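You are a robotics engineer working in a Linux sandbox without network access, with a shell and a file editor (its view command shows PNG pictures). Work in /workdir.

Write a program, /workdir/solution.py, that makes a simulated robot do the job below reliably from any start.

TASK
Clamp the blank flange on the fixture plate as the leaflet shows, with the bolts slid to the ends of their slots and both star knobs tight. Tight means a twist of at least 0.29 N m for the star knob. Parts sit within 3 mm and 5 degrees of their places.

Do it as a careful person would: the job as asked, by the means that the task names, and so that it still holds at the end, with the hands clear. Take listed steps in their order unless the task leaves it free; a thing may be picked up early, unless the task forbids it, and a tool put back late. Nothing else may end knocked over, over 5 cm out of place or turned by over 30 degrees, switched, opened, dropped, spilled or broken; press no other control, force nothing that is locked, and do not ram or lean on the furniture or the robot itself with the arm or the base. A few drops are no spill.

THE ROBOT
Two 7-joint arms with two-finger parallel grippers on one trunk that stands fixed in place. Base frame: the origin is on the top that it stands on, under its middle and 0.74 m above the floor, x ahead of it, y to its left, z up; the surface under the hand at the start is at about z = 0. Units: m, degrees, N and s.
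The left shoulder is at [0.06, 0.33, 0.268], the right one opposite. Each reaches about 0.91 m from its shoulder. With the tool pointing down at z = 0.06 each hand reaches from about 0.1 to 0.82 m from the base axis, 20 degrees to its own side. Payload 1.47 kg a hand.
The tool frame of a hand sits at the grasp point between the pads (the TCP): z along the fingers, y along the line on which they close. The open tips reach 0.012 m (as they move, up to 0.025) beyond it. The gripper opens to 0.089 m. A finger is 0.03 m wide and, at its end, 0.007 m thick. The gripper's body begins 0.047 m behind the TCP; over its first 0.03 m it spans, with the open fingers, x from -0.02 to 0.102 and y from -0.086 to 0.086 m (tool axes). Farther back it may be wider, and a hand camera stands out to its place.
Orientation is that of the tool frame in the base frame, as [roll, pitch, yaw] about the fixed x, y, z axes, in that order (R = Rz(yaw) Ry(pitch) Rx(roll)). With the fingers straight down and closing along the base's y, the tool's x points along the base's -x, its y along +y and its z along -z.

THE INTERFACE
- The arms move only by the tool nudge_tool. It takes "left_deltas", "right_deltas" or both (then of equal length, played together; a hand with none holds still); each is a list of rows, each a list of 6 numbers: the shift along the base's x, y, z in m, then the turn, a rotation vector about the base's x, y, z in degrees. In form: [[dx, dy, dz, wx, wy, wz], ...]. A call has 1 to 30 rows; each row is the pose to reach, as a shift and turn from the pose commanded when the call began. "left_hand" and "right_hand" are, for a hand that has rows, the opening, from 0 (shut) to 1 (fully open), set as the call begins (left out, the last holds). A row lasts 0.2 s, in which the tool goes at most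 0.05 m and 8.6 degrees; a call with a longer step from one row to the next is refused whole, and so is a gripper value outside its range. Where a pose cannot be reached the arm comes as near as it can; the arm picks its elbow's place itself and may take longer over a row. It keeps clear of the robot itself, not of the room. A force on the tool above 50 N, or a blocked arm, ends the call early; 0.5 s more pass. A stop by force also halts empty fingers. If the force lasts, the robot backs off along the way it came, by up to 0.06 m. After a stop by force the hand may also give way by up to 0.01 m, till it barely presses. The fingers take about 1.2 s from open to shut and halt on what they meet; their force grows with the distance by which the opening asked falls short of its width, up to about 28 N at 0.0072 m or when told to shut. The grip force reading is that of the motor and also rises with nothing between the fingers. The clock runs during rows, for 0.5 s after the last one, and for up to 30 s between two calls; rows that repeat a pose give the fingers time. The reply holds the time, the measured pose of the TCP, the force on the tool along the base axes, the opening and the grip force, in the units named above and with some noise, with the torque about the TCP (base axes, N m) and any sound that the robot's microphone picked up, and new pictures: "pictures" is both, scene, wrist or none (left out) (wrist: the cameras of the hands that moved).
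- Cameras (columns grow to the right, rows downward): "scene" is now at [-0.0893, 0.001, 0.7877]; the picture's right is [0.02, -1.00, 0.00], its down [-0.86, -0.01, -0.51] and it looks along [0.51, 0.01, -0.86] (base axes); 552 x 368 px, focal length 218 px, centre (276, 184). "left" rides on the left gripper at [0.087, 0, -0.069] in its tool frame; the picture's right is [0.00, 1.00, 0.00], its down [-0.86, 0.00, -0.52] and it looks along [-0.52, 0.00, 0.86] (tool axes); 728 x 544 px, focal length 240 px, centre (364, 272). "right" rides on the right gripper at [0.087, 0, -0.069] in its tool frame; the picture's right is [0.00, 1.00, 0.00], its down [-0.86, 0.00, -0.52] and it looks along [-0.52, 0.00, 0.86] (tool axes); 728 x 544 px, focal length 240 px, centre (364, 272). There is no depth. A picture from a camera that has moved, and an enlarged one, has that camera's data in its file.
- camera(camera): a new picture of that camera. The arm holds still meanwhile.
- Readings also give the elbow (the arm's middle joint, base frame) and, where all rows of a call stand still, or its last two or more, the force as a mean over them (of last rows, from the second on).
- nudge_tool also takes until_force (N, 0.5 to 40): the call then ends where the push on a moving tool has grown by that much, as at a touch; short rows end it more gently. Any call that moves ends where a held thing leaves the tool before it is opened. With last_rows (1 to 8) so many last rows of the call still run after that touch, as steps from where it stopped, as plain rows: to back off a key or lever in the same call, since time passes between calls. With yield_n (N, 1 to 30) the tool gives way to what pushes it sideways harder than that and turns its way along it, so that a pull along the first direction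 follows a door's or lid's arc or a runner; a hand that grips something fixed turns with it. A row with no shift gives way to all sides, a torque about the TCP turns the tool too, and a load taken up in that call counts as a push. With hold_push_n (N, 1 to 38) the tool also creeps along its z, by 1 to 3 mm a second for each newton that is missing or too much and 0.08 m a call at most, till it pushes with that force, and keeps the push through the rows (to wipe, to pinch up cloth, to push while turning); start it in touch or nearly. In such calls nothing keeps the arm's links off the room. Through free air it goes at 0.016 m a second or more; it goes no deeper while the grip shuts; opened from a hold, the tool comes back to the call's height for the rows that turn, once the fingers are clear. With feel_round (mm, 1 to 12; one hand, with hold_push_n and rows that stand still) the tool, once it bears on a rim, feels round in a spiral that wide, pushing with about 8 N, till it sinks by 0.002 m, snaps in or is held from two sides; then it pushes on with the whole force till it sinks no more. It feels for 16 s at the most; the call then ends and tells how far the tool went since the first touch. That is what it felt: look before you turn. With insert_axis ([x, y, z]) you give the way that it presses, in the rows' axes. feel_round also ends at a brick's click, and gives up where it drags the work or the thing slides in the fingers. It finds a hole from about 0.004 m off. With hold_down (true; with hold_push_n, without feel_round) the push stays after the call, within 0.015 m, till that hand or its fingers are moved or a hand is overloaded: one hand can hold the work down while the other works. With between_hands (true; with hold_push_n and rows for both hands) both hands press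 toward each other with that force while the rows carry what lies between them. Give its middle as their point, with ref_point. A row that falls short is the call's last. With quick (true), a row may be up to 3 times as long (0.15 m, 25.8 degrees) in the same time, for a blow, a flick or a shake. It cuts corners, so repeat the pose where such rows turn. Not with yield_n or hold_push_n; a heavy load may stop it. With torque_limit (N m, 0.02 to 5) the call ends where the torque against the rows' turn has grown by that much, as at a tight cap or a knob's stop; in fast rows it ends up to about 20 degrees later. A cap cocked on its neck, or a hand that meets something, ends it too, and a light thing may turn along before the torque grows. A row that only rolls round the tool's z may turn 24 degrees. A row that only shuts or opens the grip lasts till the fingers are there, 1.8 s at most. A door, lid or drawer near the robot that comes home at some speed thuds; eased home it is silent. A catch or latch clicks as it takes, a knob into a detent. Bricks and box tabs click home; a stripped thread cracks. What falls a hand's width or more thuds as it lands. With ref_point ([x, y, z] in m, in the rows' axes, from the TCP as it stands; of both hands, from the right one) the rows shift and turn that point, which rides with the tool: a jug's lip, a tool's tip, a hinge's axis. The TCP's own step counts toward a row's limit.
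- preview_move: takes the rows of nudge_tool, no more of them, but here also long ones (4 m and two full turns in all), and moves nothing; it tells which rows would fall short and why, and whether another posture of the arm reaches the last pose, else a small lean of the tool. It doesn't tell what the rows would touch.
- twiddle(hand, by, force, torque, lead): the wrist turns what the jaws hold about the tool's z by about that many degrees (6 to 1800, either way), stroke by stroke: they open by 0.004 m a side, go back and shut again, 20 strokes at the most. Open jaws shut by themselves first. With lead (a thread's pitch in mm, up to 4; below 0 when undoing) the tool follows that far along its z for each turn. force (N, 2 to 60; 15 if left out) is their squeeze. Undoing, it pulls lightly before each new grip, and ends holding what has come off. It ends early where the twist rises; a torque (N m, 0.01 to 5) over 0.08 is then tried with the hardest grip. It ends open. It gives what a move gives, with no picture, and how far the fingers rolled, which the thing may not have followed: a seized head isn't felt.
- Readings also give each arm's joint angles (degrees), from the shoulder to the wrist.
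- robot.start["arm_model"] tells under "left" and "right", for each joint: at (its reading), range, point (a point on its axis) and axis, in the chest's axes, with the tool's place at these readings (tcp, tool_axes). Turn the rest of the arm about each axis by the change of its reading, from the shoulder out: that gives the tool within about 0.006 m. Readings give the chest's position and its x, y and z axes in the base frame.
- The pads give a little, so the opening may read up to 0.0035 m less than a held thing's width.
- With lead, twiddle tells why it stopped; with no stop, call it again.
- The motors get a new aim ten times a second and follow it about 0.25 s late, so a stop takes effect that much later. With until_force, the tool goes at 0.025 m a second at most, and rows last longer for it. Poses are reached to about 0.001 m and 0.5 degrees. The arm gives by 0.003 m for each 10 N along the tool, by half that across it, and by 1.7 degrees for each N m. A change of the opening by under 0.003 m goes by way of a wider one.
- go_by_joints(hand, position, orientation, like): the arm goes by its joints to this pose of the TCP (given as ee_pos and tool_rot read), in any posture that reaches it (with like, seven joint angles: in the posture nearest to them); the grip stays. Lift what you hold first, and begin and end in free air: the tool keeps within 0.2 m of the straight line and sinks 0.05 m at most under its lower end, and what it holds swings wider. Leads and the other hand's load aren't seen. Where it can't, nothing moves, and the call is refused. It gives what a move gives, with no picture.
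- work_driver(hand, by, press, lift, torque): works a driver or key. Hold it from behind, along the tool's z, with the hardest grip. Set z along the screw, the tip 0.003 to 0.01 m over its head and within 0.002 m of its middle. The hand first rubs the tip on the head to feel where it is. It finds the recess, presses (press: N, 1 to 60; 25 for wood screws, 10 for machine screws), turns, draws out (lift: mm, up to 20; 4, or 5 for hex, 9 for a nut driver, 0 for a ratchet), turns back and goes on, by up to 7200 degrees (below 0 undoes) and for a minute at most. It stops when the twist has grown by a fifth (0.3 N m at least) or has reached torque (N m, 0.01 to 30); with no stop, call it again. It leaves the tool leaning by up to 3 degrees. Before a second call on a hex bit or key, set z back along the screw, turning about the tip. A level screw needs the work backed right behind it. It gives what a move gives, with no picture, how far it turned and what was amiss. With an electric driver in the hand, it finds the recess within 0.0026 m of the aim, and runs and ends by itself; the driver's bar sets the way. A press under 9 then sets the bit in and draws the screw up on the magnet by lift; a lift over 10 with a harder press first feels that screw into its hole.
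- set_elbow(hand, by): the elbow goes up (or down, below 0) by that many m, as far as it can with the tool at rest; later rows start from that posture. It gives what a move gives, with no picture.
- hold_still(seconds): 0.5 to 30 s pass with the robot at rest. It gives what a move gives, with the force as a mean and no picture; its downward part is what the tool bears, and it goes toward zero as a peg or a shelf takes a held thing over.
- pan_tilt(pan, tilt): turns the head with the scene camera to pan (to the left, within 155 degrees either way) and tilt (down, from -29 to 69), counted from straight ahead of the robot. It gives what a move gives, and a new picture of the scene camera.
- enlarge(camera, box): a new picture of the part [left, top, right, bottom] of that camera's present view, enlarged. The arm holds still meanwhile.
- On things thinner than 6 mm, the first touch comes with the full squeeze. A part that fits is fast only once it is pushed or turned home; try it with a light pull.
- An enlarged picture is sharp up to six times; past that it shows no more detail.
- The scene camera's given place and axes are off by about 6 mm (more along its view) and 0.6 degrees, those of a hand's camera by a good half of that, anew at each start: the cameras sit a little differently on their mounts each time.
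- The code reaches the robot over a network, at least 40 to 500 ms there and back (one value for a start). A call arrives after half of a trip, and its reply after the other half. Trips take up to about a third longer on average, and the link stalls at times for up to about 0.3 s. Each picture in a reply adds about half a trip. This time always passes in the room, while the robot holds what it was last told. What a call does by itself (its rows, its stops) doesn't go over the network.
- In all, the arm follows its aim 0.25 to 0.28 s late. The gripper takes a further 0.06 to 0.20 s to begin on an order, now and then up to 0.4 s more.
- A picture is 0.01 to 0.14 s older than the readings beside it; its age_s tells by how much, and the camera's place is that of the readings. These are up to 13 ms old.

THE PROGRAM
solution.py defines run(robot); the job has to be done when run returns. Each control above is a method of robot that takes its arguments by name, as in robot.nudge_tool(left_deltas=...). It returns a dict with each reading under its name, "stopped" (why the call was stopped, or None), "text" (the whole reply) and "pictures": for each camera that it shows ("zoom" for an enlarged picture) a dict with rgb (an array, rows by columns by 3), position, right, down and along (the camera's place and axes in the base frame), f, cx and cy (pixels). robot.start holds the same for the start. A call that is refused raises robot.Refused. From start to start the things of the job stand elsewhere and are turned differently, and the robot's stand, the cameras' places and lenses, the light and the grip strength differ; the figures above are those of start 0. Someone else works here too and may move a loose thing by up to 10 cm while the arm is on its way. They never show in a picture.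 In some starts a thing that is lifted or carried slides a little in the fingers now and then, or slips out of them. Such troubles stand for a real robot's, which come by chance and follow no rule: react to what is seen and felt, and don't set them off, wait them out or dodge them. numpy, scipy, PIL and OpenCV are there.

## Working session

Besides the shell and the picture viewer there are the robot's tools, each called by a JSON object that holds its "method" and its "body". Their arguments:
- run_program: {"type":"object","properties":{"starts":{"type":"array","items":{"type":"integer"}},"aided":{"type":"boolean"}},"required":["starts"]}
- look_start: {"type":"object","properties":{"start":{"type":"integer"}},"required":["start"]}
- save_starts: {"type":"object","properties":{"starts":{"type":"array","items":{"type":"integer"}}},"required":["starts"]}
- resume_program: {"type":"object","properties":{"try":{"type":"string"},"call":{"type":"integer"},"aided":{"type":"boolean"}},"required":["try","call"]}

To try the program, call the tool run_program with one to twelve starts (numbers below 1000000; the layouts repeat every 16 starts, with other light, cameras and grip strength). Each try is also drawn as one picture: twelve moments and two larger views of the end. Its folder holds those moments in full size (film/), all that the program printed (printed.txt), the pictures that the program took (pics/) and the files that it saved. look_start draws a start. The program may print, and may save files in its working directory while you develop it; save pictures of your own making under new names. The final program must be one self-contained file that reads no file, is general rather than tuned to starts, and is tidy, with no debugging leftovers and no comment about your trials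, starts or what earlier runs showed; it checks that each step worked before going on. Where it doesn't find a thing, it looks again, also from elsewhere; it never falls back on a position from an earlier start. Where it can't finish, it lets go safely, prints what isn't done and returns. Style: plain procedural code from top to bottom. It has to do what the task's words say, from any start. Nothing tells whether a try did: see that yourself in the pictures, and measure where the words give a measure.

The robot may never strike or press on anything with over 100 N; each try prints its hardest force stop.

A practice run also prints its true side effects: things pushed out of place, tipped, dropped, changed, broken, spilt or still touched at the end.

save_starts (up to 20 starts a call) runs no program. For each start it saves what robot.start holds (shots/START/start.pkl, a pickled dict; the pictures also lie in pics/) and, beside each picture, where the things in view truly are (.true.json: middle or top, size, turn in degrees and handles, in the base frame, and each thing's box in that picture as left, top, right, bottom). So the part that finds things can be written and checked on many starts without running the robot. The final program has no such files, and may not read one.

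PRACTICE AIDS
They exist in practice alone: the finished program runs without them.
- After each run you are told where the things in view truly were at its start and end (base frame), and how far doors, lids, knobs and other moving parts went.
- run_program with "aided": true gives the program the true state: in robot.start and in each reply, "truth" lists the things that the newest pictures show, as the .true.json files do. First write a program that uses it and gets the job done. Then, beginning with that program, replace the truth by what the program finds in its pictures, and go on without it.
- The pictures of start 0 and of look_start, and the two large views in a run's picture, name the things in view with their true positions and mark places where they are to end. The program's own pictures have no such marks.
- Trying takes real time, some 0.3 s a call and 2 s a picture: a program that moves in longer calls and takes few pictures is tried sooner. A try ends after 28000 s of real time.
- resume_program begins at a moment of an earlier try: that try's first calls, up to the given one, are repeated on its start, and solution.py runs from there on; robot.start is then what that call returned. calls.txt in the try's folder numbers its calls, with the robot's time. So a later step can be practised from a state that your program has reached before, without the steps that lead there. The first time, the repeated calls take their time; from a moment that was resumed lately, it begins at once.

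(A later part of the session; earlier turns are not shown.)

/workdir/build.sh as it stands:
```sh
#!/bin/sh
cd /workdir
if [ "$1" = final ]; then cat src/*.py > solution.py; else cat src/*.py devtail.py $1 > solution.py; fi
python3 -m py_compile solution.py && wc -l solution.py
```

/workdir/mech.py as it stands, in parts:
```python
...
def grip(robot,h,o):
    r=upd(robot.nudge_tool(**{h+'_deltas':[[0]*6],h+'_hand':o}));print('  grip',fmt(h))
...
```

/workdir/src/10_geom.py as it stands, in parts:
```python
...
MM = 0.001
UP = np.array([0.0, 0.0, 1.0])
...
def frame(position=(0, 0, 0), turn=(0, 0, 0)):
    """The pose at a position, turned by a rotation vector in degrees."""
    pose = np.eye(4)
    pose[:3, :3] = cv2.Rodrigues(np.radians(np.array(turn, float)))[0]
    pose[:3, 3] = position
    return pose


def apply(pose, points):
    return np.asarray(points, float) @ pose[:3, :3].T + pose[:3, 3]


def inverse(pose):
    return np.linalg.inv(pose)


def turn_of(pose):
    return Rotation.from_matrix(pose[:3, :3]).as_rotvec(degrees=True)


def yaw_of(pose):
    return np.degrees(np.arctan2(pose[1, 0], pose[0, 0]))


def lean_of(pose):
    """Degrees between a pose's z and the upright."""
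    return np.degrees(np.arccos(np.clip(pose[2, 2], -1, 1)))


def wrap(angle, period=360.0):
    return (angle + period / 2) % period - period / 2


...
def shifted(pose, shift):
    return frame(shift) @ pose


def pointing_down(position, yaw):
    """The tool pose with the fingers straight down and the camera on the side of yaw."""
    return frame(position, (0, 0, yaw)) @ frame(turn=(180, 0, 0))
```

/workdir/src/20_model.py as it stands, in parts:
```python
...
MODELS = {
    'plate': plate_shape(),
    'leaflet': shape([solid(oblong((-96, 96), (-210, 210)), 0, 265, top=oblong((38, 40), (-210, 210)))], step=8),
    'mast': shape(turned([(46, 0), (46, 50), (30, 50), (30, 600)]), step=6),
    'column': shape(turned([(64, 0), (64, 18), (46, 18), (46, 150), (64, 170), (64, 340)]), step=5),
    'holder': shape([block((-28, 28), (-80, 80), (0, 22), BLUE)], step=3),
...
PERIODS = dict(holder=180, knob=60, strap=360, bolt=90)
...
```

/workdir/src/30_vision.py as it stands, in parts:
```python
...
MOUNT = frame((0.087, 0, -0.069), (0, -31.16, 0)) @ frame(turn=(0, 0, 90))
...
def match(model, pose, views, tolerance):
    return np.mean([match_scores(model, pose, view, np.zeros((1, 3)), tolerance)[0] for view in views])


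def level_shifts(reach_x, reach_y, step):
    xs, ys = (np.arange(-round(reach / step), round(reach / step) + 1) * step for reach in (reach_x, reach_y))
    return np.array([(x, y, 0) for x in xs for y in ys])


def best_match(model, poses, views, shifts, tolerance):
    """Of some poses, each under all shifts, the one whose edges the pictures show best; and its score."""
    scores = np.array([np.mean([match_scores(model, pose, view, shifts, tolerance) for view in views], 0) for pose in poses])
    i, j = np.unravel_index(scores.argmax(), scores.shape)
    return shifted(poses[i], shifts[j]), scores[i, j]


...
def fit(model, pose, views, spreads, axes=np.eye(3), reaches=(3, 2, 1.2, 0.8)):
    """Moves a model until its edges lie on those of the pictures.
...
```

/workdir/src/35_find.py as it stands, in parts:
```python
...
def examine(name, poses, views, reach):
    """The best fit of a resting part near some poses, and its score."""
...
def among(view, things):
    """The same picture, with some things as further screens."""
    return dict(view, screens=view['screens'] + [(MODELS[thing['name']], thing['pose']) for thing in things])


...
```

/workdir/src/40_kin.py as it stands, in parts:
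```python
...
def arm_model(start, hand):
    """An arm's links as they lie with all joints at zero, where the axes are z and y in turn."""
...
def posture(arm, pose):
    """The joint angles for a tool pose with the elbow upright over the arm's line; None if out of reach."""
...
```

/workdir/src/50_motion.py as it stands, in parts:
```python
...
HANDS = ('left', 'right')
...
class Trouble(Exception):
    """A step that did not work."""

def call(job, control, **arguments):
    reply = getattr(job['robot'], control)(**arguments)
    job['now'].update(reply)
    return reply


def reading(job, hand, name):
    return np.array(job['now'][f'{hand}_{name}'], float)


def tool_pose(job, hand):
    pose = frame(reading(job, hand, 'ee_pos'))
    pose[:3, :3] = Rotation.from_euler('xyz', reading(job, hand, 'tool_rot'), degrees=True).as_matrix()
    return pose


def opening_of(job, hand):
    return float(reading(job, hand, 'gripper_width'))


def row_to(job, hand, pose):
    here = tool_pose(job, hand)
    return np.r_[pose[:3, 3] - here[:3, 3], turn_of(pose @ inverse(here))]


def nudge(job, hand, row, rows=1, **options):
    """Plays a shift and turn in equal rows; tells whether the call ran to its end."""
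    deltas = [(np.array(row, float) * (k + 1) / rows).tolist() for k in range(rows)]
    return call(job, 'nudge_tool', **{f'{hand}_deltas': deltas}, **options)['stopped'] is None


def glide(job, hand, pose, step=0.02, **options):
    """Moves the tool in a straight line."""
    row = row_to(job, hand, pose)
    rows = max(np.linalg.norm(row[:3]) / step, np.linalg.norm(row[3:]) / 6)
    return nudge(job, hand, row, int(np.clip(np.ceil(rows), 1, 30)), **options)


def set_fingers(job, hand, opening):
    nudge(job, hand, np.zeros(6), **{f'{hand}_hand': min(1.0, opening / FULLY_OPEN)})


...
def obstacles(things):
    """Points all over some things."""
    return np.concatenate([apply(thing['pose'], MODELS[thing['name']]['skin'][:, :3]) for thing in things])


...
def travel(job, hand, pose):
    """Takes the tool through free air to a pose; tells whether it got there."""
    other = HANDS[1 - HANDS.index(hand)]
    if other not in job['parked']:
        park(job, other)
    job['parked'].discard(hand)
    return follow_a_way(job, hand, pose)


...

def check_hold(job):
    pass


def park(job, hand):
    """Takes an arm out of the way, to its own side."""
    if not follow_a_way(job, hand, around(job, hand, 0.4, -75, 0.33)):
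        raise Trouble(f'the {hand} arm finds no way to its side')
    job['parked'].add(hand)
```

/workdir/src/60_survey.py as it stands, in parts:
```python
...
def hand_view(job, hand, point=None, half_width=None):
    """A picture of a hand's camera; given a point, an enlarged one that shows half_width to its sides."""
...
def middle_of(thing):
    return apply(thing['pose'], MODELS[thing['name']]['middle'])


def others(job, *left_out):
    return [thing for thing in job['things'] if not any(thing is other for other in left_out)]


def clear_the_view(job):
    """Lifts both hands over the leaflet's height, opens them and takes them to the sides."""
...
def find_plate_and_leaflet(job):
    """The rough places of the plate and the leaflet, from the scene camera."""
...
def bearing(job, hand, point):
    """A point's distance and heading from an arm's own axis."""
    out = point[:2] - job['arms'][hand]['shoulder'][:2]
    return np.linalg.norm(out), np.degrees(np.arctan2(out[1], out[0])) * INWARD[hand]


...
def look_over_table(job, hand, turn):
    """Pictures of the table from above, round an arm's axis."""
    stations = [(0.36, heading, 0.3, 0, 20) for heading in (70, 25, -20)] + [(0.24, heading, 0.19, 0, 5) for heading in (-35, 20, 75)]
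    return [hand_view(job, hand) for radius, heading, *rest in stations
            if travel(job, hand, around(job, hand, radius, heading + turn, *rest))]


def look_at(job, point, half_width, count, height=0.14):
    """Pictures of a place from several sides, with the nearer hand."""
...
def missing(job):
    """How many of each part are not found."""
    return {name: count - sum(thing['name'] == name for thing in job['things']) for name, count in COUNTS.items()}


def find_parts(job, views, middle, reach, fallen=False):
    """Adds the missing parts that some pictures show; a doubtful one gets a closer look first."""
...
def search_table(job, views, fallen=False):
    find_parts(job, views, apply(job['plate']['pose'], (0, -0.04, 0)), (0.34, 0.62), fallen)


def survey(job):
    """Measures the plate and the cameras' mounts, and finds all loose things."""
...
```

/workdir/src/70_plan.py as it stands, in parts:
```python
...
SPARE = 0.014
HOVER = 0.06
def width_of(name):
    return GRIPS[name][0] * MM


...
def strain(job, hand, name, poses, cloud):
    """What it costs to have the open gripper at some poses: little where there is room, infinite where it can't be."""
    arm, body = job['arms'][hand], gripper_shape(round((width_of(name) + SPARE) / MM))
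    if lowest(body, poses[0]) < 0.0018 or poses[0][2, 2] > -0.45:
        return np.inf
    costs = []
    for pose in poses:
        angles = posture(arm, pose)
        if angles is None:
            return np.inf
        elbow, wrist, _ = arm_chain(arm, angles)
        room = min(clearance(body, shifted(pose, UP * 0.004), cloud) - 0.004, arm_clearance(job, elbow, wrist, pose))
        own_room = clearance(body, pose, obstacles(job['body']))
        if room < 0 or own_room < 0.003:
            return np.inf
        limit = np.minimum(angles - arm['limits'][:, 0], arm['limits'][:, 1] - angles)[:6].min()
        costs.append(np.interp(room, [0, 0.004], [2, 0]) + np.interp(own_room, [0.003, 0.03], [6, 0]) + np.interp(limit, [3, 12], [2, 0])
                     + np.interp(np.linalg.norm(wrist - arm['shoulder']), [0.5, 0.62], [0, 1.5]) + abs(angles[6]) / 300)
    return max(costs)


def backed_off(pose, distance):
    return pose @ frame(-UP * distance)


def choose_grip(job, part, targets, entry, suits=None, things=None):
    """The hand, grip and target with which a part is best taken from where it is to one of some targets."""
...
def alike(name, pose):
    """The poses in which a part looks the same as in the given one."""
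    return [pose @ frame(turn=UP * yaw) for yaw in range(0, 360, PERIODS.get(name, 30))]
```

```bash
cd /workdir && python3 - <<'E'
s=open('src/70_plan.py').read()
s=s.replace('''        if room < 0 or own_room < 0.003:
''','''        if room < 0 or own_room < 0.003 or min(bearing(job, other_hand(hand), point)[0] for point in (wrist, pose[:3, 3])) < 0.19:
''')
open('src/70_plan.py','w').write(s)
s=open('src/50_motion.py').read()
s=s.replace('''    other = HANDS[1 - HANDS.index(hand)]
    if other not in job['parked']:
        park(job, other)
''','''    if other_hand(hand) not in job['parked']:
        park(job, other_hand(hand))
''')
s=s.replace('''def call(job''','''class Lost(Trouble):
    """A part is no longer where it was thought to be."""


def other_hand(hand):
    return HANDS[1 - HANDS.index(hand)]


def call(job''',1)
s=s.replace('''def check_hold(job):
    pass
''','''def check_hold(job):
    """Notices when the held part has left the fingers."""
    held = job['held']
    if held is not None and opening_of(job, held['hand']) < width_of(held['part']['name']) - 0.005:
        held['part']['pose'], job['held'] = held_pose(job), None
        raise Lost(held['part'])


def held_pose(job):
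    return tool_pose(job, job['held']['hand']) @ inverse(job['held']['grip'])
''')
open('src/50_motion.py','w').write(s)
E
cat > src/80_handle.py <<'E'


# ---------------------------------------------------------------- handling one part

def in_reach(job, hand, pose):
    row = row_to(job, hand, pose)
    text = job['robot'].preview_move(**{f'{hand}_deltas': [(row * share).tolist() for share in (0.5, 1)]})['text']
    return 'fall short' not in text


def confirm(job, hand, part):
    """Measures a resting part afresh from where the hand is."""
    name, middle = part['name'], frame(middle_of(part))
    view = among(hand_view(job, hand, middle[:3, 3], MODELS[name]['radius'] + 0.025), others(job, part))
    yaws = (0, 180) if name == 'strap' else (0,)
    pose, score = examine(name, [middle @ frame(turn=UP * yaw) @ inverse(middle) @ part['pose'] for yaw in yaws], [view], 0.008)
    if score < SURE:
        raise Lost(part)
    part['pose'] = pose


def take(job, plan):
    """Picks a part up with the planned grip."""
    part, hand = plan['part'], plan['hand']
    name, planned = part['name'], part['pose'] @ plan['grip']
    set_fingers(job, hand, width_of(name) + SPARE)
    if not (travel(job, hand, backed_off(planned, HOVER)) and in_reach(job, hand, planned)):
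        job['refused'].append((hand, planned))
        raise Trouble(f'the {hand} arm does not reach the {name}')
    confirm(job, hand, part)
    pose = part['pose'] @ plan['grip']
    if np.linalg.norm(pose[:3, 3] - planned[:3, 3]) > 0.004 or np.linalg.norm(turn_of(pose @ inverse(planned))) > 12:
        raise Trouble(f'the {name} has shifted')
    if not all(glide(job, hand, backed_off(pose, distance), step=0.01, until_force=6) for distance in (0.035, 0.006, 0)):
        glide(job, hand, backed_off(pose, HOVER))
        job['refused'].append((hand, planned))
        raise Trouble(f'the fingers meet something at the {name}')
    off = apply(inverse(tool_pose(job, hand)), pose[:3, 3])
    set_fingers(job, hand, 0)
    if abs(opening_of(job, hand) - width_of(name)) > 0.003:
        set_fingers(job, hand, max(opening_of(job, hand), width_of(name)) + SPARE)
        glide(job, hand, backed_off(pose, HOVER))
        raise Lost(part)
    job['held'] = dict(part=part, hand=hand, grip=plan['grip'] @ frame(-off * [1, 0, 1]))
    glide(job, hand, shifted(backed_off(tool_pose(job, hand), 0.015), UP * 0.01), step=0.01)
    check_hold(job)


def measure_hold(job):
    """Measures how the part sits between the fingers; it may have slid or swivelled there."""
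    held, pose = job['held'], held_pose(job)
    model, tool = MODELS[held['part']['name']], tool_pose(job, held['hand'])
    view = among(hand_view(job, held['hand'], apply(pose, model['middle']), model['radius'] + 0.015), others(job, held['part']))
    pinch = tool @ frame(UP * 0.015)
    swivels = [pinch @ frame(turn=(0, angle, 0)) @ inverse(pinch) @ pose for angle in range(-18, 19, 6)]
    slides = level_shifts(0.01, 0.01, 0.001) @ tool[:3, [0, 2, 1]].T
    guesses = [pose, best_match(model, swivels, [view], slides, 0.0015)[0]]
    kept, moved = (fit(model, guess, [view], spreads, tool[:3, :3]) for guess, spreads in zip(guesses, ([0.3, 0.3, 0.1, 0, 0.2, 1], [3, 0.3, 3, 0, 5, 1])))
    scores = [match(model, option, [view], 0.0008) for option in (kept, moved)]
    held['grip'] = inverse(moved if scores[1] > scores[0] + 0.06 else kept) @ tool


def carry(job, pose):
    """Brings the held part to a pose in free air, allowing for how it sits in the fingers."""
    held = job['held']
    for _ in range(3):
        if not travel(job, held['hand'], pose @ held['grip']):
            raise Trouble(f'there is no way for the {held["part"]["name"]}')
        measure_hold(job)
        miss = np.linalg.norm(apply(held_pose(job), MODELS[held['part']['name']]['corners']) - apply(pose, MODELS[held['part']['name']]['corners']), axis=1).max()
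        if miss < 0.003:
            return


def push_to(job, pose, force=5):
    """Moves the held part toward a pose till it meets something; gives the way that is left."""
    glide(job, job['held']['hand'], pose @ job['held']['grip'], step=0.003, until_force=force)
    check_hold(job)
    return pose[:3, 3] - held_pose(job)[:3, 3]


def lower(job, target, entry):
    """Lowers the held part onto or into its target, feeling for the way in if it is held up."""
    hand = job['held']['hand']
    for _ in range(3):
        carry(job, shifted(target, UP * (entry + 0.008)))
        push_to(job, shifted(target, UP * (entry + 0.003)))
        push_to(job, shifted(target, UP * -0.003))
        for _ in range(2):
            if held_pose(job)[2, 3] - target[2, 3] > 0.0018 and entry > 0:
                nudge(job, hand, np.zeros(6), 3, hold_push_n=8, feel_round=4, insert_axis=[0, 0, -1])
                check_hold(job)
        if held_pose(job)[2, 3] - target[2, 3] < 0.0018:
            return
        glide(job, hand, shifted(tool_pose(job, hand), UP * (target[2, 3] + entry + 0.008 - held_pose(job)[2, 3])), step=0.005)
    raise Trouble(f'the {job["held"]["part"]["name"]} does not go into its place')


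def let_go(job):
    """Opens the fingers and draws the hand up from the part."""
    part, hand = job['held']['part'], job['held']['hand']
    part['pose'], job['held'] = held_pose(job), None
    set_fingers(job, hand, width_of(part['name']) + SPARE)
    glide(job, hand, shifted(backed_off(tool_pose(job, hand), 0.02), UP * 0.03), step=0.012)


def free_spots(job, part):
    """Open places on the table that the hands reach straight from above, the nearest first."""
    spots = apply(job['plate']['pose'], level_shifts(0.24, 0.52, 0.04))
    easy = [0.27 < min(bearing(job, hand, spot)[0] for hand in HANDS) < 0.5 and spot[0] > 0.12 for spot in spots]
    spots = spots[easy]
    rooms = np.linalg.norm(obstacles(others(job, part))[::3, None, :2] - spots[:, :2], axis=2).min(0)
    spots = spots[rooms > min(MODELS[part['name']]['radius'] + 0.05, np.sort(rooms)[-4])]
    return spots[np.argsort(np.linalg.norm(spots - middle_of(part), axis=1) + np.linalg.norm(spots - job['plate']['pose'][:3, 3], axis=1))]


def plan_relay(job, part):
    """A plan to set a part upright on an open place, from where it can be taken better."""
    targets = [pose for spot in free_spots(job, part)[:6:2] for pose in alike(part['name'], frame(spot))]
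    return choose_grip(job, part, targets, 0)


def find_again(job, part):
    """Looks for a lost part, first near its last place and then everywhere."""
    job['things'] = others(job, part)
    place = middle_of(part) * [1, 1, 0]
    views = look_at(job, place, 0.2, 3, height=0.18)
    for fallen in (False, True):
        if missing(job)[part['name']]:
            find_parts(job, views, place, (0.2, 0.2), fallen)
    for turn in (0, 20):
        if missing(job)[part['name']]:
            views += [view for hand in HANDS for view in look_over_table(job, hand, turn)]
        for fallen in (False, True):
            if missing(job)[part['name']]:
                search_table(job, views, fallen)
E
cat > src/85_steps.py <<'E'


# ---------------------------------------------------------------- the steps of the leaflet

# In the leaflet's order and in mm: a seat's distance to either side of the plate's middle, its
# height, and how far above it the part first meets anything.
SEATS = dict(bolt=(87, 12, 22), post=(128, 22, 12), plug=(0, 20, 14), flange=(0, 44, 22),
             strap=(95.5, 54, 36), washer=(87, 68, 22), knob=(87, 76, 14))
POCKET = np.array([-0.068, 0, 0])
THREAD_START = 0.0098
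LEAD = 0.00175
SNUG, TIGHT = 0.12, 0.42


def seat_of(job, name, side):
    aside, height, _ = SEATS[name]
    return job['plate']['pose'] @ frame((0, aside * side * MM, height * MM), UP * -90 * side)


def plan_step(job, name, side):
    """The best plan to bring one of the loose parts of a kind to where it enters its seat."""
    target, entry, suits = seat_of(job, name, side), SEATS[name][2] * MM, None
    if name == 'bolt':
        target = shifted(target, job['plate']['pose'][:3, :3] @ POCKET)

        def suits(hand, pose):
            return abs(pose[:3, 1] @ job['plate']['pose'][:3, 0]) > 0.95
    if name == 'knob':
        target, entry = shifted(target, UP * THREAD_START), entry - THREAD_START

        def suits(hand, pose):
            angles = posture(job['arms'][hand], pose)
            return lean_of(pose) > 179 and angles is not None and angles[6] * job['arms'][hand]['signs'][6] < 20
    if name in ('washer', 'knob'):
        target[:2, 3] = (target[:2, 3] + job['seated']['bolt', side]['pose'][:2, 3]) / 2
    loose = [thing for thing in job['things'] if thing['name'] == name and not any(thing is part for part in job['seated'].values())]
    if not loose:
        raise Trouble(f'no {name} is to be found')
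    plan = min((choose_grip(job, part, alike(name, target), entry, suits) for part in loose), key=lambda plan: plan['cost'])
    if plan['cost'] < np.inf:
        return dict(plan, entry=entry, relay=False)
    plan = min((plan_relay(job, part) for part in loose), key=lambda plan: plan['cost'])
    if plan['cost'] < np.inf:
        return dict(plan, entry=0, relay=True)
    raise Trouble(f'there is no way to grip the {name}')


def slide_home(job, pocket):
    """Slides the held bolt from the pocket along its slot, till it meets the end."""
    along = job['plate']['pose'][:3, 0]
    start = shifted(pocket, UP * (held_pose(job)[2, 3] - pocket[2, 3] + 0.0008))
    for lift in (0, -0.0005, 0.0005):
        for way in (0, 0.015, 0.055, 0.072):
            push_to(job, shifted(start, along * way + UP * lift), force=6)
        gone = (held_pose(job) - pocket)[:3, 3] @ along
        if gone > -POCKET[0] - 0.002:
            return
    raise Trouble('the bolt does not slide to the end of its slot')


def wound(job, hand):
    """How far the wrist is turned clockwise from the middle of its range."""
    return reading(job, hand, 'joint angles')[6] * job['arms'][hand]['signs'][6]


def screw_tight(job, axis):
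    """Turns the held knob down its bolt, stroke by stroke, and then tight."""
    hand, snug = job['held']['hand'], False
    height = tool_pose(job, hand)[2, 3]
    last_height = height - THREAD_START - 0.001
    for _ in range(16):
        if not snug:
            turn, before = 125 - wound(job, hand), wound(job, hand)
            snug = not nudge(job, hand, [0, 0, -LEAD * turn / 360, 0, 0, -turn], int(np.ceil(turn / 20)), torque_limit=SNUG)
            height = max(height - LEAD * (wound(job, hand) - before) / 360, last_height)
            check_hold(job)
        twists = [0, 0]
        while snug and wound(job, hand) < 150:
            nudge(job, hand, [0, 0, 0, 0, 0, -5])
            twists.append(abs(reading(job, hand, 'moment')[2]))
            if min(twists[-2:]) > TIGHT - 0.03 and np.mean(twists[-2:]) > TIGHT:
                return
            snug = len(twists) < 8 or np.mean(twists[-3:]) > SNUG / 2
        held, job['held'] = job['held'], None
        set_fingers(job, hand, 0.062)
        turn = (wound(job, hand) + 130) // 60 * 60
        nudge(job, hand, [0, 0, 0, 0, 0, turn], int(np.ceil(turn / 22)))
        glide(job, hand, pointing_down((*axis[:2], height), yaw_of(tool_pose(job, hand))))
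        set_fingers(job, hand, 0)
        job['held'] = held
        check_hold(job)
    raise Trouble('the knob does not get tight')


def check_seat(job, hand, part, seat):
    """Measures a part that was let go in its seat; gives its distance from the seat's middle."""
    name, pose = part['name'], part['pose']
    part['pose'] = frame((*pose[:2, 3], seat[2, 3]), UP * yaw_of(pose))
    confirm(job, hand, part)
    return part['pose'][:3, 3] - seat[:3, 3]


def fit_part(job, name, side):
    """Does one step of the leaflet on one side."""
    for _ in range(8):
        try:
            plan = plan_step(job, name, side)
            take(job, plan)
            lower(job, plan['target'], plan['entry'])
            if plan['relay']:
                let_go(job)
                plan['part']['pose'] = plan['target']
                continue
            if name == 'bolt':
                slide_home(job, plan['target'])
            if name == 'knob':
                screw_tight(job, plan['target'][:3, 3])
            let_go(job)
            check_seat(job, plan['hand'], plan['part'], seat_of(job, name, side))
            job['seated'][name, side] = plan['part']
            return
        except Lost as lost:
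            print('lost', lost.args[0]['name'])
            find_again(job, lost.args[0])
        except Trouble as trouble:
            print(trouble)
            if job['held']:
                raise
    raise Trouble(f'the {name} is not in its place')
E
cat > src/90_run.py <<'E'


def run(robot):
    arms = {hand: arm_model(robot.start, hand) for hand in HANDS}
    body = [dict(name='mast', pose=frame())] + [dict(name='column', pose=frame(arm['shoulder'] * [1, 1, 0])) for arm in arms.values()]
    job = dict(robot=robot, now=dict(robot.start), arms=arms, body=body, things=list(body), mounts=dict.fromkeys(HANDS, MOUNT),
               tints={hand: {} for hand in HANDS}, held=None, parked=set(), refused=[], seated={})
    clear_the_view(job)
    find_plate_and_leaflet(job)
    survey(job)
    for name, (aside, _, _) in SEATS.items():
        for side in (1, -1) if aside else (1,):
            fit_part(job, name, side)
    for hand in HANDS:
        park(job, hand)
E
cat > devtail.py <<'E'


# ---- development logging
import pickle, time, traceback
np.set_printoptions(precision=4, suppress=True, linewidth=200)
_LOG, _SNAP, _J = [], [], {}
_NAMES = {'centring plug': 'plug', 'blank flange': 'flange', 'heel post': 'post', 'slot bolt': 'bolt', 'clamp strap': 'strap', 'thick washer': 'washer', 'star knob': 'knob', 'pin holder': 'holder'}
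_OUT = open('debug.txt', 'w')


def _p(*a):
    print(f'[{_J.get("n", 0)}]', *a, file=_OUT, flush=True)


class _Spy:
    def __init__(self, robot):
        self.r, self.start, self.Refused = robot, robot.start, robot.Refused
        _LOG.append(('start', {}, self.slim(robot.start)))

    def slim(self, reply):
        out = dict(reply)
        out['pictures'] = {k: {a: b for a, b in p.items() if a != 'rgb'} for k, p in (reply.get('pictures') or {}).items()}
        return out

    def __getattr__(self, name):
        def go(**kw):
            _J['n'] = _J.get('n', 0) + 1
            try:
                reply = getattr(self.r, name)(**kw)
            except self.Refused as e:
                _LOG.append((name, kw, {'refused': str(e)}))
                _p('   REFUSED', name, kw.get('hand'), np.round(kw.get('position', 0), 3), np.round(kw.get('like', 0)), str(e)[:140])
                raise
            _LOG.append((name, kw, self.slim(reply)))
            reply = dict(reply)
            if reply.get('pictures'):
                _J['truth'] = reply.get('truth')
            reply.pop('truth', None)
            if name == 'preview_move' and 'fall short' in reply['text']:
                _p('   preview', reply['text'][:400])
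            if reply.get('stopped') and not ('until_force' in kw and 'push' in reply['stopped']) or 'feel_round' in kw:
                _p('   stop', name, {k: v for k, v in kw.items() if 'deltas' not in k and k not in ('like', 'orientation', 'position')}, reply['stopped'], [l[:200] for l in reply['text'].split('\n') if 'felt' in l or 'sound' in l or 'heard' in l])
            return reply
        return go


def _true(name, pose):
    T = [t for t in _J.get('truth') or [] if _NAMES.get(t['name']) == name]
    if not T:
        return ''
    m = apply(pose, MODELS[name]['middle'])
    t = min(T, key=lambda t: np.linalg.norm(t['centre'] - m))
    return f"err {((m - t['centre']) * 1000).round(1)} yaw {wrap(yaw_of(pose) - t['yaw'] - 180 * (name == 'strap'), PERIODS.get(name, 1)):.1f} tilt {lean_of(pose):.1f}/{t['tilt']}"


def _after(fname, report, before=None):
    f = globals()[fname]

    def g(*a, **k):
        b = before(*a, **k) if before else None
        _J['b' + fname] = b
        try:
            r = f(*a, **k)
        except Trouble as e:
            _p(fname, 'raises', type(e).__name__, e.args[0] if isinstance(e.args[0], str) else e.args[0]['name'])
            raise
        t = report(r, *a, **k)
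        if t:
            _p(fname, t)
        return r
    globals()[fname] = g


def _snap(job, *a):
    _J['job'] = job
    _SNAP.append((_J.get('n', 0), a, pickle.dumps({k: v for k, v in job.items() if k not in ('robot', 'now')})))
    _p('=====', *a, 't', job['now']['time'])


def _last_examine(r, name, poses, views, reach):
    _J['examine'] = r[1]


def _hold(r, job):
    h = job['held']
    d = inverse(h['grip'])[:3, 3] - inverse(_J['bmeasure_hold'])[:3, 3]
    return f"change {(d * 1000).round(1)} {turn_of(inverse(h['grip']) @ _J['bmeasure_hold']).round(1)} scores {np.round(_J['m'][-2:], 2)} {_true(h['part']['name'], held_pose(job))}"


_after('examine', _last_examine)
_after('match', lambda r, *a: _J.setdefault('m', []).append(r))
_after('calibrate', lambda r, *a: f'{r[0][:2, 3]} {yaw_of(r[0]):.2f} score {r[2]:.2f}')
_after('detect', lambda r, *a: ' '.join(f"{p['name']}({p['pose'][0, 3]:.3f},{p['pose'][1, 3]:.3f},{lean_of(p['pose']):.0f}) {p['score']:.2f}" for p in r) or 'nothing')
_after('fit_part', lambda r, *a: None, _snap)
_after('plan_step', lambda r, *a: f"{r['hand']} cost {r['cost']:.1f} relay {r['relay']} at {r['part']['pose'][:3, 3]} pitch {180 - lean_of(r['grip']):.0f} yaw {yaw_of(r['target'] @ r['grip']):.0f}")
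_after('confirm', lambda r, job, hand, part: f"{_J['examine']:.2f} moved {((part['pose'][:3, 3] - _J['bconfirm']) * 1000).round(1)} {_true(part['name'], part['pose'])}", lambda job, hand, part: part['pose'][:3, 3].copy())
_after('take', lambda r, job, plan: f"width {opening_of(job, plan['hand'])}")
_after('measure_hold', _hold, lambda job: job['held']['grip'])
_after('push_to', lambda r, job, *a, **k: f"left {(r * 1000).round(1)} F {reading(job, job['held']['hand'], 'contact_force')} {'stop' if job['now']['stopped'] else ''}")
_after('lower', lambda r, job, target, entry: f"off {((held_pose(job) - target)[:3, 3] * 1000).round(1)}")
_after('screw_tight', lambda r, job, axis: f"z {held_pose(job)[2, 3]:.4f} M {reading(job, job['held']['hand'], 'moment')}")
_after('check_seat', lambda r, *a: f'{(r * 1000).round(1)}')
_run = run


def run(robot):
    t = time.process_time()
    try:
        _run(_Spy(robot))
    except Exception:
        print(traceback.format_exc())
    print('cpu', round(time.process_time() - t))
    pickle.dump(_LOG, open('log.pkl', 'wb'))
    pickle.dump(_SNAP, open('snap.pkl', 'wb'))
    _OUT.close()
E
./build.sh
```

```text
1453 solution.py
```

{"method": "run_program", "body": {"starts": [0], "aided": true}}

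```text
start 0: the program ran to its end; ended at 724 s after 439 calls; force stops 0; side effects: none; picture: runs/017_start0/film.png
truly, at the start (base frame, m): centring plug middle [0.177, 0.086, 0.023], turned 138.0 degrees; blank flange middle [0.459, 0.442, 0.016], turned 14.0 degrees; heel post middle [0.369, 0.296, 0.02], turned -12.0 degrees; slot bolt middle [0.362, -0.402, 0.039], turned -164.0 degrees; clamp strap middle [0.513, -0.228, 0.007], turned 117.0 degrees; thick washer middle [0.429, -0.09, 0.004], turned -49.0 degrees; heel post middle [0.194, 0.296, 0.02], turned -94.0 degrees; slot bolt middle [0.377, -0.215, 0.039], turned 136.0 degrees; clamp strap middle [0.363, -0.321, 0.007], turned -175.0 degrees; thick washer middle [0.509, -0.327, 0.004], turned 34.0 degrees; star knob middle [0.17, -0.248, 0.015], turned 35.0 degrees; star knob middle [0.198, -0.332, 0.015], turned -132.0 degrees; leaflet middle [0.607, 0.069, 0.133], turned -95.0 degrees; pin holder middle [0.265, 0.37, 0.011], turned -90.0 degrees
truly, at the end (base frame, m): centring plug middle [0.34, 0.07, 0.043], turned 172.0 degrees; blank flange middle [0.34, 0.07, 0.06], turned -46.0 degrees; heel post middle [0.34, 0.198, 0.042], turned -42.0 degrees; slot bolt middle [0.339, -0.017, 0.052], turned -94.0 degrees; clamp strap middle [0.34, 0.166, 0.061], turned 90.0 degrees; thick washer middle [0.34, -0.017, 0.072], turned 40.0 degrees; heel post middle [0.34, -0.058, 0.042], turned -123.0 degrees; clamp strap middle [0.34, -0.025, 0.061], turned -90.0 degrees; star knob middle [0.339, -0.017, 0.091], turned -116.0 degrees; star knob middle [0.339, 0.157, 0.091], turned -97.0 degrees
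cpu 112
```

```bash
cd /workdir; cut -c1-260 runs/017_start0/debug.txt
```

```text
[46] calibrate [0.34   0.0701] -0.02 score 0.60
[46] detect holder(0.265,0.370,0) 1.26 flange(0.460,0.442,0) 1.22 plug(0.177,0.086,0) 1.13 strap(0.364,-0.321,0) 1.01 strap(0.513,-0.227,0) 0.99 knob(0.171,-0.247,0) 0.91 knob(0.199,-0.332,0) 0.90 bolt(0.363,-0.402,0) 1.02 bolt(0.378,-0.214,0) 1.02 washer(0.50
[46] ===== bolt 1 t 73.5
[46] plan_step right cost 0.5 relay False at [ 0.3779 -0.2144 -0.    ] pitch 0 yaw 75
[50] confirm 1.26 moved [-1. -0. -0.] err [-0.1  0.6 -0. ] yaw 0.3 tilt 0.0/0
[55] take width 0.0116
[59] measure_hold change [0.5 0.1 0.9] [-0.   0.9  0. ] scores [0.59 0.66] err [-0.3 -0.1 -1.3] yaw -0.0 tilt 0.9/1
[60] push_to left [ 1.4 -0.   0.3] F [ 0.8 -1.2 -0.6] 
[61]    stop nudge_tool {'until_force': 5} stopped in row 10 (right hand): the force on the tool changed by as much as was asked; the commanded pose now lies on the row's line, as far along as the tool got []
[61] push_to left [-0.3  0.2 -2.1] F [ 0.  -0.9 -0.7] stop
[61] lower off [ 0.3 -0.2 -0.9]
[62] push_to left [-0.9  0.2  0. ] F [ 0.1  0.2 -0.7] 
[63] push_to left [ 0.5 -0.6  0.4] F [-0.1 -1.  -1.5] 
[64] push_to left [1.4 0.3 0.6] F [ 0.2 -0.1 -2.3] 
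[65]    stop nudge_tool {'until_force': 6} stopped in row 7 (right hand): the force on the tool changed by as much as was asked; the commanded pose now lies on the row's line, as far along as the tool got []
[65] push_to left [3.2 0.8 0.5] F [-1.6 -0.2 -2.5] stop
[68] confirm 0.76 moved [-0.4  0.7 -0. ] err [0.5 0.  0. ] yaw -0.2 tilt 0.0/0
[68] check_seat [ 0.4 -0.  -0. ]
[68] ===== bolt -1 t 136.4
[68] plan_step right cost 0.5 relay False at [ 0.3629 -0.4022 -0.    ] pitch 0 yaw 75
[72] confirm 1.39 moved [-0.3 -0.1 -0. ] err [ 0.6 -0.3 -0. ] yaw 0.0 tilt 0.0/0
[77] take width 0.0115
[81] measure_hold change [ 0. -0.  0.] [ 0.  -0.1 -0.1] scores [0.59 0.6 ] err [-0.3  0.3 -0.2] yaw -0.2 tilt 0.2/0
[82] push_to left [-1.  -1.2 -1. ] F [ 0.5  0.  -1.6] 
[83]    stop nudge_tool {'until_force': 5} stopped in row 10 (right hand): the force on the tool changed by as much as was asked; the commanded pose now lies on the row's line, as far along as the tool got []
[83] push_to left [ 1. -0. -3.] F [ 0.3 -0.6 -0.2] stop
[83] lower off [-1.  0. -0.]
[84] push_to left [-0.2  0.1  0.7] F [-0.3 -0.1 -0.4] 
[85] push_to left [0.8 0.7 0.4] F [-0.5  0.4 -2.7] 
[86]    stop nudge_tool {'until_force': 6} stopped in row 7 (right hand): the force on the tool changed by as much as was asked; the commanded pose now lies on the row's line, as far along as the tool got []
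[86] push_to left [23.2 -1.   0.1] F [ 1.1  0.2 -3.7] stop
[87]    stop nudge_tool {'until_force': 6} stopped in row 5 (right hand): the force on the tool changed by as much as was asked; the commanded pose now lies on the row's line, as far along as the tool got []
[87] push_to left [32.8 -0.5  0.3] F [ 1.2  0.5 -3.9] stop
[88]    stop nudge_tool {'until_force': 6} stopped in row 6 (right hand): the force on the tool changed by as much as was asked; the commanded pose now lies on the row's line, as far along as the tool got []
[88] push_to left [-26.6   0.6  -0.1] F [-0.1  0.4 -3. ] stop
[89]    stop nudge_tool {'until_force': 6} stopped in row 4 (right hand): the force on the tool changed by as much as was asked; the commanded pose now lies on the row's line, as far along as the tool got []
[89] push_to left [-5.5  0.6 -0.2] F [-0.7 -0.4 -3. ] stop
[90] push_to left [ 0.2 -0.  -0.2] F [ 0.  -0.1  0.3] 
[91] push_to left [ 3.4  0.3 -0. ] F [-3.3  0.1  1.5] 
[94] confirm 1.01 moved [-0.3  0.3 -0. ] err [ 0.3  0.1 -0. ] yaw -0.3 tilt 0.0/0
[94] check_seat [ 0.3  0.  -0. ]
[94] ===== post 1 t 175.8
[94] plan_step left cost 0.9 relay False at [0.3686 0.2963 0.    ] pitch 0 yaw -45
[99] confirm 1.59 moved [-0.1  0.2  0. ] err [-0.6  0.4 -0.3] yaw -0.3 tilt 0.0/0
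[104] take width 0.0237
[107] measure_hold change [-0.1  0.3 -0. ] [ 0. -0. -0.] scores [0.52 0.54] err [-0.4  0.5 -0.5] yaw 0.0 tilt 0.0/0
[108] push_to left [ 0.8  1.2 -0.2] F [ 0.2 -0.9 -0.7] 
[109]    stop nudge_tool {'until_force': 5} stopped in row 4 (left hand): the force on the tool changed by as much as was asked; the commanded pose now lies on the row's line, as far along as the tool got []
[109] push_to left [  0.2   0.1 -13.4] F [-0.8  1.1  0.8] stop
[110]    stop nudge_tool {'hold_push_n': 8, 'feel_round': 4, 'insert_axis': [0, 0, -1]} stopped in row 3 (left hand): it sank and bears again, or is held from two sides; the commanded pose is now the measured one []
[110] lower off [-0.5  0.1  0.1]
[113] confirm 1.90 moved [-0.1  0.3 -0. ] err [-0.4  0.4 -0.3] yaw 0.4 tilt 0.0/0
[113] check_seat [-0.5  0.4 -0. ]
[113] ===== post -1 t 214.2
[113] plan_step left cost 5.8 relay False at [ 0.194   0.2959 -0.    ] pitch 20 yaw -45
[118] confirm 1.29 moved [-1.5 -0.4  0. ] err [-1.6 -0.5 -0.4] yaw 0.2 tilt 0.0/0
[123] take width 0.0236
[127] measure_hold change [-0.2  0.2 -0. ] [ 0.   0.  -0.2] scores [0.55 0.55] err [-1.2  1.1  0.1] yaw 0.1 tilt 0.2/0
[128] push_to left [ 0.3  1.6 -1.2] F [-0.7 -0.4 -1.1] 
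[129]    stop nudge_tool {'until_force': 5} stopped in row 4 (left hand): the force on the tool changed by as much as was asked; the commanded pose now lies on the row's line, as far along as the tool got []
[129] push_to left [ -0.    1.5 -14.7] F [-1.2  0.8  0.6] stop
[130]    stop nudge_tool {'hold_push_n': 8, 'feel_round': 4, 'insert_axis': [0, 0, -1]} stopped in row 3 (left hand): it sank and bears again, or is held from two sides; the commanded pose is now the measured one []
[130] lower off [-1.1  1.1  0.3]
[133] confirm 1.29 moved [ 0.1 -0.8  0. ] err [-1.   0.4 -0.4] yaw -0.3 tilt 0.0/0
[133] check_seat [-1.   0.3  0. ]
[133] ===== plug 1 t 250.3
[133] plan_step left cost 0.7 relay False at [ 0.1766  0.0865 -0.    ] pitch 0 yaw -45
[137] confirm 1.46 moved [-0.4  0.1 -0. ] err [-0.8  0.5 -0. ] yaw -0.2 tilt 0.0/0
[142] take width 0.0289
[146] measure_hold change [-0.2  0.3 -0. ] [0. 0. 0.] scores [0.77 0.76] err [-0.1 -0.5  0.6] yaw -0.0 tilt 0.1/0
[147] push_to left [-0.1  0.8  0.4] F [ 0.3  0.7 -2.3] 
[148]    stop nudge_tool {'until_force': 5} stopped in row 7 (left hand): the force on the tool changed by as much as was asked; the commanded pose now lies on the row's line, as far along as the tool got []
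[148] push_to left [ 0.6  0.2 -3.5] F [ 1.1 -0.5 -1.2] stop
[148] lower off [-0.6 -0.2  0.5]
[151] confirm 1.50 moved [-0.2  0.5  0. ] err [-0.8  0.4  0. ] yaw -0.3 tilt 0.0/0
[151] check_seat [-0.9  0.3  0. ]
[151] ===== flange 1 t 274.1
[151] plan_step left cost 0.5 relay False at [0.4595 0.4419 0.    ] pitch 0 yaw -45
[156] confirm 1.33 moved [-0.9 -0.2 -0. ] err [-0.4 -0.3  0. ] yaw -0.0 tilt 0.0/0
[161] take width 0.0476
[165] measure_hold change [-0.1  0.3  0. ] [-0.   0.1 -0. ] scores [0.68 0.68] err [-0.4  0.6  0.3] yaw -0.1 tilt 0.1/0
[166] push_to left [-0.4 -0.   0.1] F [-0.3 -0.9 -2.9] 
[167]    stop nudge_tool {'until_force': 5} stopped in row 10 (left hand): the force on the tool changed by as much as was asked; the commanded pose now lies on the row's line, as far along as the tool got []
[167] push_to left [ 0.5 -0.5 -2.8] F [-0.3  0.9 -2. ] stop
[167] lower off [-0.5  0.5 -0.2]
[170] confirm 1.35 moved [-0.2 -0.1  0. ] err [-0.6  0.5  0. ] yaw -0.4 tilt 0.0/0
[170] check_seat [-0.6  0.4  0. ]
[170] ===== strap 1 t 301.2
[170] plan_step right cost 1.6 relay False at [ 0.5133 -0.2275 -0.    ] pitch 0 yaw 90
[176] confirm 1.32 moved [-0.5  0.1 -0. ] err [-0.2  0.6 -0. ] yaw 0.3 tilt 0.0/0
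[181] take width 0.0279
[184] measure_hold change [0.1 0.  0. ] [-0.  -0.  -0.1] scores [0.65 0.66] err [0.8 0.7 0.3] yaw -0.1 tilt 0.4/1
[185] push_to left [0.5 1.4 0.6] F [-0.1  0.2 -2.7] 
[186]    stop nudge_tool {'until_force': 5} stopped in row 14 (right hand): the force on the tool changed by as much as was asked; the commanded pose now lies on the row's line, as far along as the tool got []
[186] push_to left [ 0.2 -1.2 -3.3] F [ 0.7 -0.2 -2.3] stop
[186] lower off [-0.2  1.2  0.3]
[189] confirm 0.97 moved [ 0.1  0.1 -0. ] err [-0.   0.8  0. ] yaw -0.0 tilt 0.0/0
[189] check_seat [-0.1  1.3 -0. ]
[189] ===== strap -1 t 330.1
[189] plan_step right cost 0.7 relay False at [ 0.3635 -0.321  -0.    ] pitch 0 yaw 90
[194] confirm 1.28 moved [ 0.1 -0.5 -0. ] err [ 0.7 -0.5 -0. ] yaw 0.1 tilt 0.0/0
[199] take width 0.0281
[202] measure_hold change [0.2 0.  0. ] [-0.   0.  -0.1] scores [0.76 0.76] err [-0.1  0.4 -0. ] yaw -0.0 tilt 0.3/0
[203] push_to left [-0.2 -0.1 -1.4] F [ 0.  -0.2 -3.2] 
[204]    stop nudge_tool {'until_force': 5} stopped in row 15 (right hand): the force on the tool changed by as much as was asked; the commanded pose now lies on the row's line, as far along as the tool got []
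[204] push_to left [-0.5 -0.2 -3.1] F [-0.4  0.3 -2.2] stop
[204] lower off [0.5 0.2 0.1]
[207] confirm 1.10 moved [-0.3  0.1 -0. ] err [-0.8  0.9 -0. ] yaw -0.1 tilt 0.0/0
[207] check_seat [ 0.2  0.3 -0. ]
[207] ===== washer 1 t 356.3
[207] plan_step right cost 0.4 relay False at [ 0.509  -0.3269 -0.    ] pitch 0 yaw 90
[212] confirm 1.42 moved [ 0.4 -0.1 -0. ] err [ 0.4 -0.  -0. ] yaw -0.2 tilt 0.0/0
[217] take width 0.0278
[221] measure_hold change [-0.1 -0.  -0. ] [-0.  0. -0.] scores [0.59 0.55] err [0.3 0.7 0. ] yaw 0.0 tilt 0.1/0
[222] push_to left [-0.3 -0.  -0.3] F [-0.2 -0.1 -1. ] 
[223]    stop nudge_tool {'until_force': 5} stopped in row 10 (right hand): the force on the tool changed by as much as was asked; the commanded pose now lies on the row's line, as far along as the tool got []
[223] push_to left [-0.3 -0.3 -3. ] F [ 0.1 -0.1  1. ] stop
[223] lower off [0.3 0.3 0. ]
[226] confirm 1.26 moved [-0.1 -0.3  0. ] err [0.5 1.  0. ] yaw 0.3 tilt 0.0/0
[226] check_seat [ 0.4 -0.   0. ]
[226] ===== washer -1 t 382.6
[226] plan_step right cost 1.3 relay False at [ 0.4286 -0.09    0.    ] pitch 0 yaw 45
[231] confirm 1.26 moved [0.4 0.2 0. ] err [-0.   0.1  0. ] yaw -0.1 tilt 0.0/0
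[236] take width 0.0279
[239] measure_hold change [ 0. -0.  0.] [-0.  0.  0.] scores [0.63 0.62] err [-0.1 -0.  -0. ] yaw -0.2 tilt 0.2/0
[240] push_to left [-0.6 -0.6  0.1] F [ 0.   0.3 -0.7] 
[241]    stop nudge_tool {'until_force': 5} stopped in row 10 (right hand): the force on the tool changed by as much as was asked; the commanded pose now lies on the row's line, as far along as the tool got []
[241] push_to left [ 0.2 -0.  -3. ] F [0.1 0.  0.1] stop
[241] lower off [-0.2  0.   0. ]
[244] confirm 1.20 moved [0.2 0.3 0. ] err [ 1.1  0.4 -0. ] yaw 0.2 tilt 0.0/0
[244] check_seat [0.1 0.3 0. ]
[244] ===== knob 1 t 407.6
[244] plan_step right cost 4.1 relay True at [ 0.1987 -0.3324 -0.    ] pitch 30 yaw -0
[249] confirm 0.83 moved [-0.3  0.  -0. ] err [ 0.4 -0.4 -0.3] yaw -0.1 tilt 0.0/0
[254] take width 0.0447
[258] measure_hold change [-0.1  0.1 -0. ] [-0.  -0.   0.4] scores [0.66 0.66] err [ 0.9  0.1 -0.4] yaw -0.5 tilt 0.3/1
[259] push_to left [-1.2  0.   1.3] F [-0.2  0.  -0.5] 
[260]    stop nudge_tool {'until_force': 5} stopped in row 2 (right hand): the force on the tool changed by as much as was asked; the commanded pose now lies on the row's line, as far along as the tool got []
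[260] push_to left [ 0.2 -0.3 -2.8] F [-0.4  0.2  0. ] stop
[260] lower off [-0.2  0.3 -0.2]
[262] plan_step right cost 0.5 relay False at [ 0.3799 -0.2499 -0.    ] pitch 0 yaw 90
[266] confirm 1.19 moved [ 0.2  0.2 -0. ] err [ 0.2  0.3 -0.3] yaw 0.8 tilt 0.0/0
[271] take width 0.0447
[274] measure_hold change [-2.4  0.   2.2] [ 0.  -0.3 -0. ] scores [0.72 0.79] err [-0.6 -1.1 -2.4] yaw 0.0 tilt 0.5/0
[276] measure_hold change [ 0.  0. -0.] [ 0.  0. -0.] scores [0.78 0.78] err [ 0.2 -1.2 -2.4] yaw 0.0 tilt 0.2/0
[277] push_to left [-0.1  0.1  0.3] F [ 0.3  0.2 -1.3] 
[278]    stop nudge_tool {'until_force': 5} stopped in row 4 (right hand): the force on the tool changed by as much as was asked; the commanded pose now lies on the row's line, as far along as the tool got []
[278] push_to left [ 0.7  0.2 -1. ] F [-0.7 -1.7 -0.1] stop
[278] lower off [-0.7 -0.2 -2. ]
[324]    stop nudge_tool {'torque_limit': 0.12} stopped in row 6 (right hand): the torque grew by the amount asked; the commanded pose is now the measured one []
[337] screw_tight z 0.0743 M [-0.03  0.01  0.46]
[340] confirm 1.12 moved [ 3.7  1.3 -0. ] err [ 1.2  0.2 -0.2] yaw -0.8 tilt 0.0/0
[340] check_seat [ 0.1  0.2 -0. ]
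[340] ===== knob -1 t 565.9
[340] plan_step right cost 4.1 relay True at [ 0.1714 -0.2474 -0.    ] pitch 30 yaw 60
[345] confirm 0.84 moved [-0.7 -0.4 -0. ] err [ 0.7  0.3 -0.3] yaw -0.3 tilt 0.0/0
[350] take width 0.0452
[354] measure_hold change [-0.  0.  0.] [ 0.  -0.   0.2] scores [0.64 0.58] err [ 0.4  1.  -0.1] yaw 0.0 tilt 0.1/0
[355] push_to left [-0.   0.3  1.2] F [ 0.7  0.5 -0.2] 
[356]    stop nudge_tool {'until_force': 5} stopped in row 2 (right hand): the force on the tool changed by as much as was asked; the commanded pose now lies on the row's line, as far along as the tool got []
[356] push_to left [ 0.8  0.2 -2.8] F [-0.1  0.2  0.1] stop
[356] lower off [-0.8 -0.2 -0.2]
[358] plan_step right cost 0.5 relay False at [ 0.14   -0.0499  0.    ] pitch 0 yaw 30
[362] confirm 1.25 moved [-1.5  0.3 -0. ] err [-0.5  0.4 -0.3] yaw 0.4 tilt 0.0/0
[367] take width 0.0449
[370] measure_hold change [0. 0. 0.] [-0.   0.   0.1] scores [0.67 0.7 ] err [ 0.8  0.1 -0.1] yaw -0.3 tilt 0.2/0
[371] push_to left [ 1.3 -1.  -0.5] F [-0.6 -0.2 -0.4] 
[372]    stop nudge_tool {'until_force': 5} stopped in row 4 (right hand): the force on the tool changed by as much as was asked; the commanded pose now lies on the row's line, as far along as the tool got []
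[372] push_to left [-1.1  0.4 -2.9] F [ 0.1  0.6 -0.3] stop
[372] lower off [ 1.1 -0.4 -0.1]
[418]    stop nudge_tool {'torque_limit': 0.12} stopped in row 8 (right hand): the torque grew by the amount asked; the commanded pose is now the measured one []
[434] screw_tight z 0.0757 M [-0.16 -0.18  0.58]
[437] confirm 1.06 moved [ 0.7 -1.1 -0. ] err [ 1.2 -0.6 -0.3] yaw 0.1 tilt 0.0/0
[437] check_seat [ 0.2 -0.7 -0. ]
```

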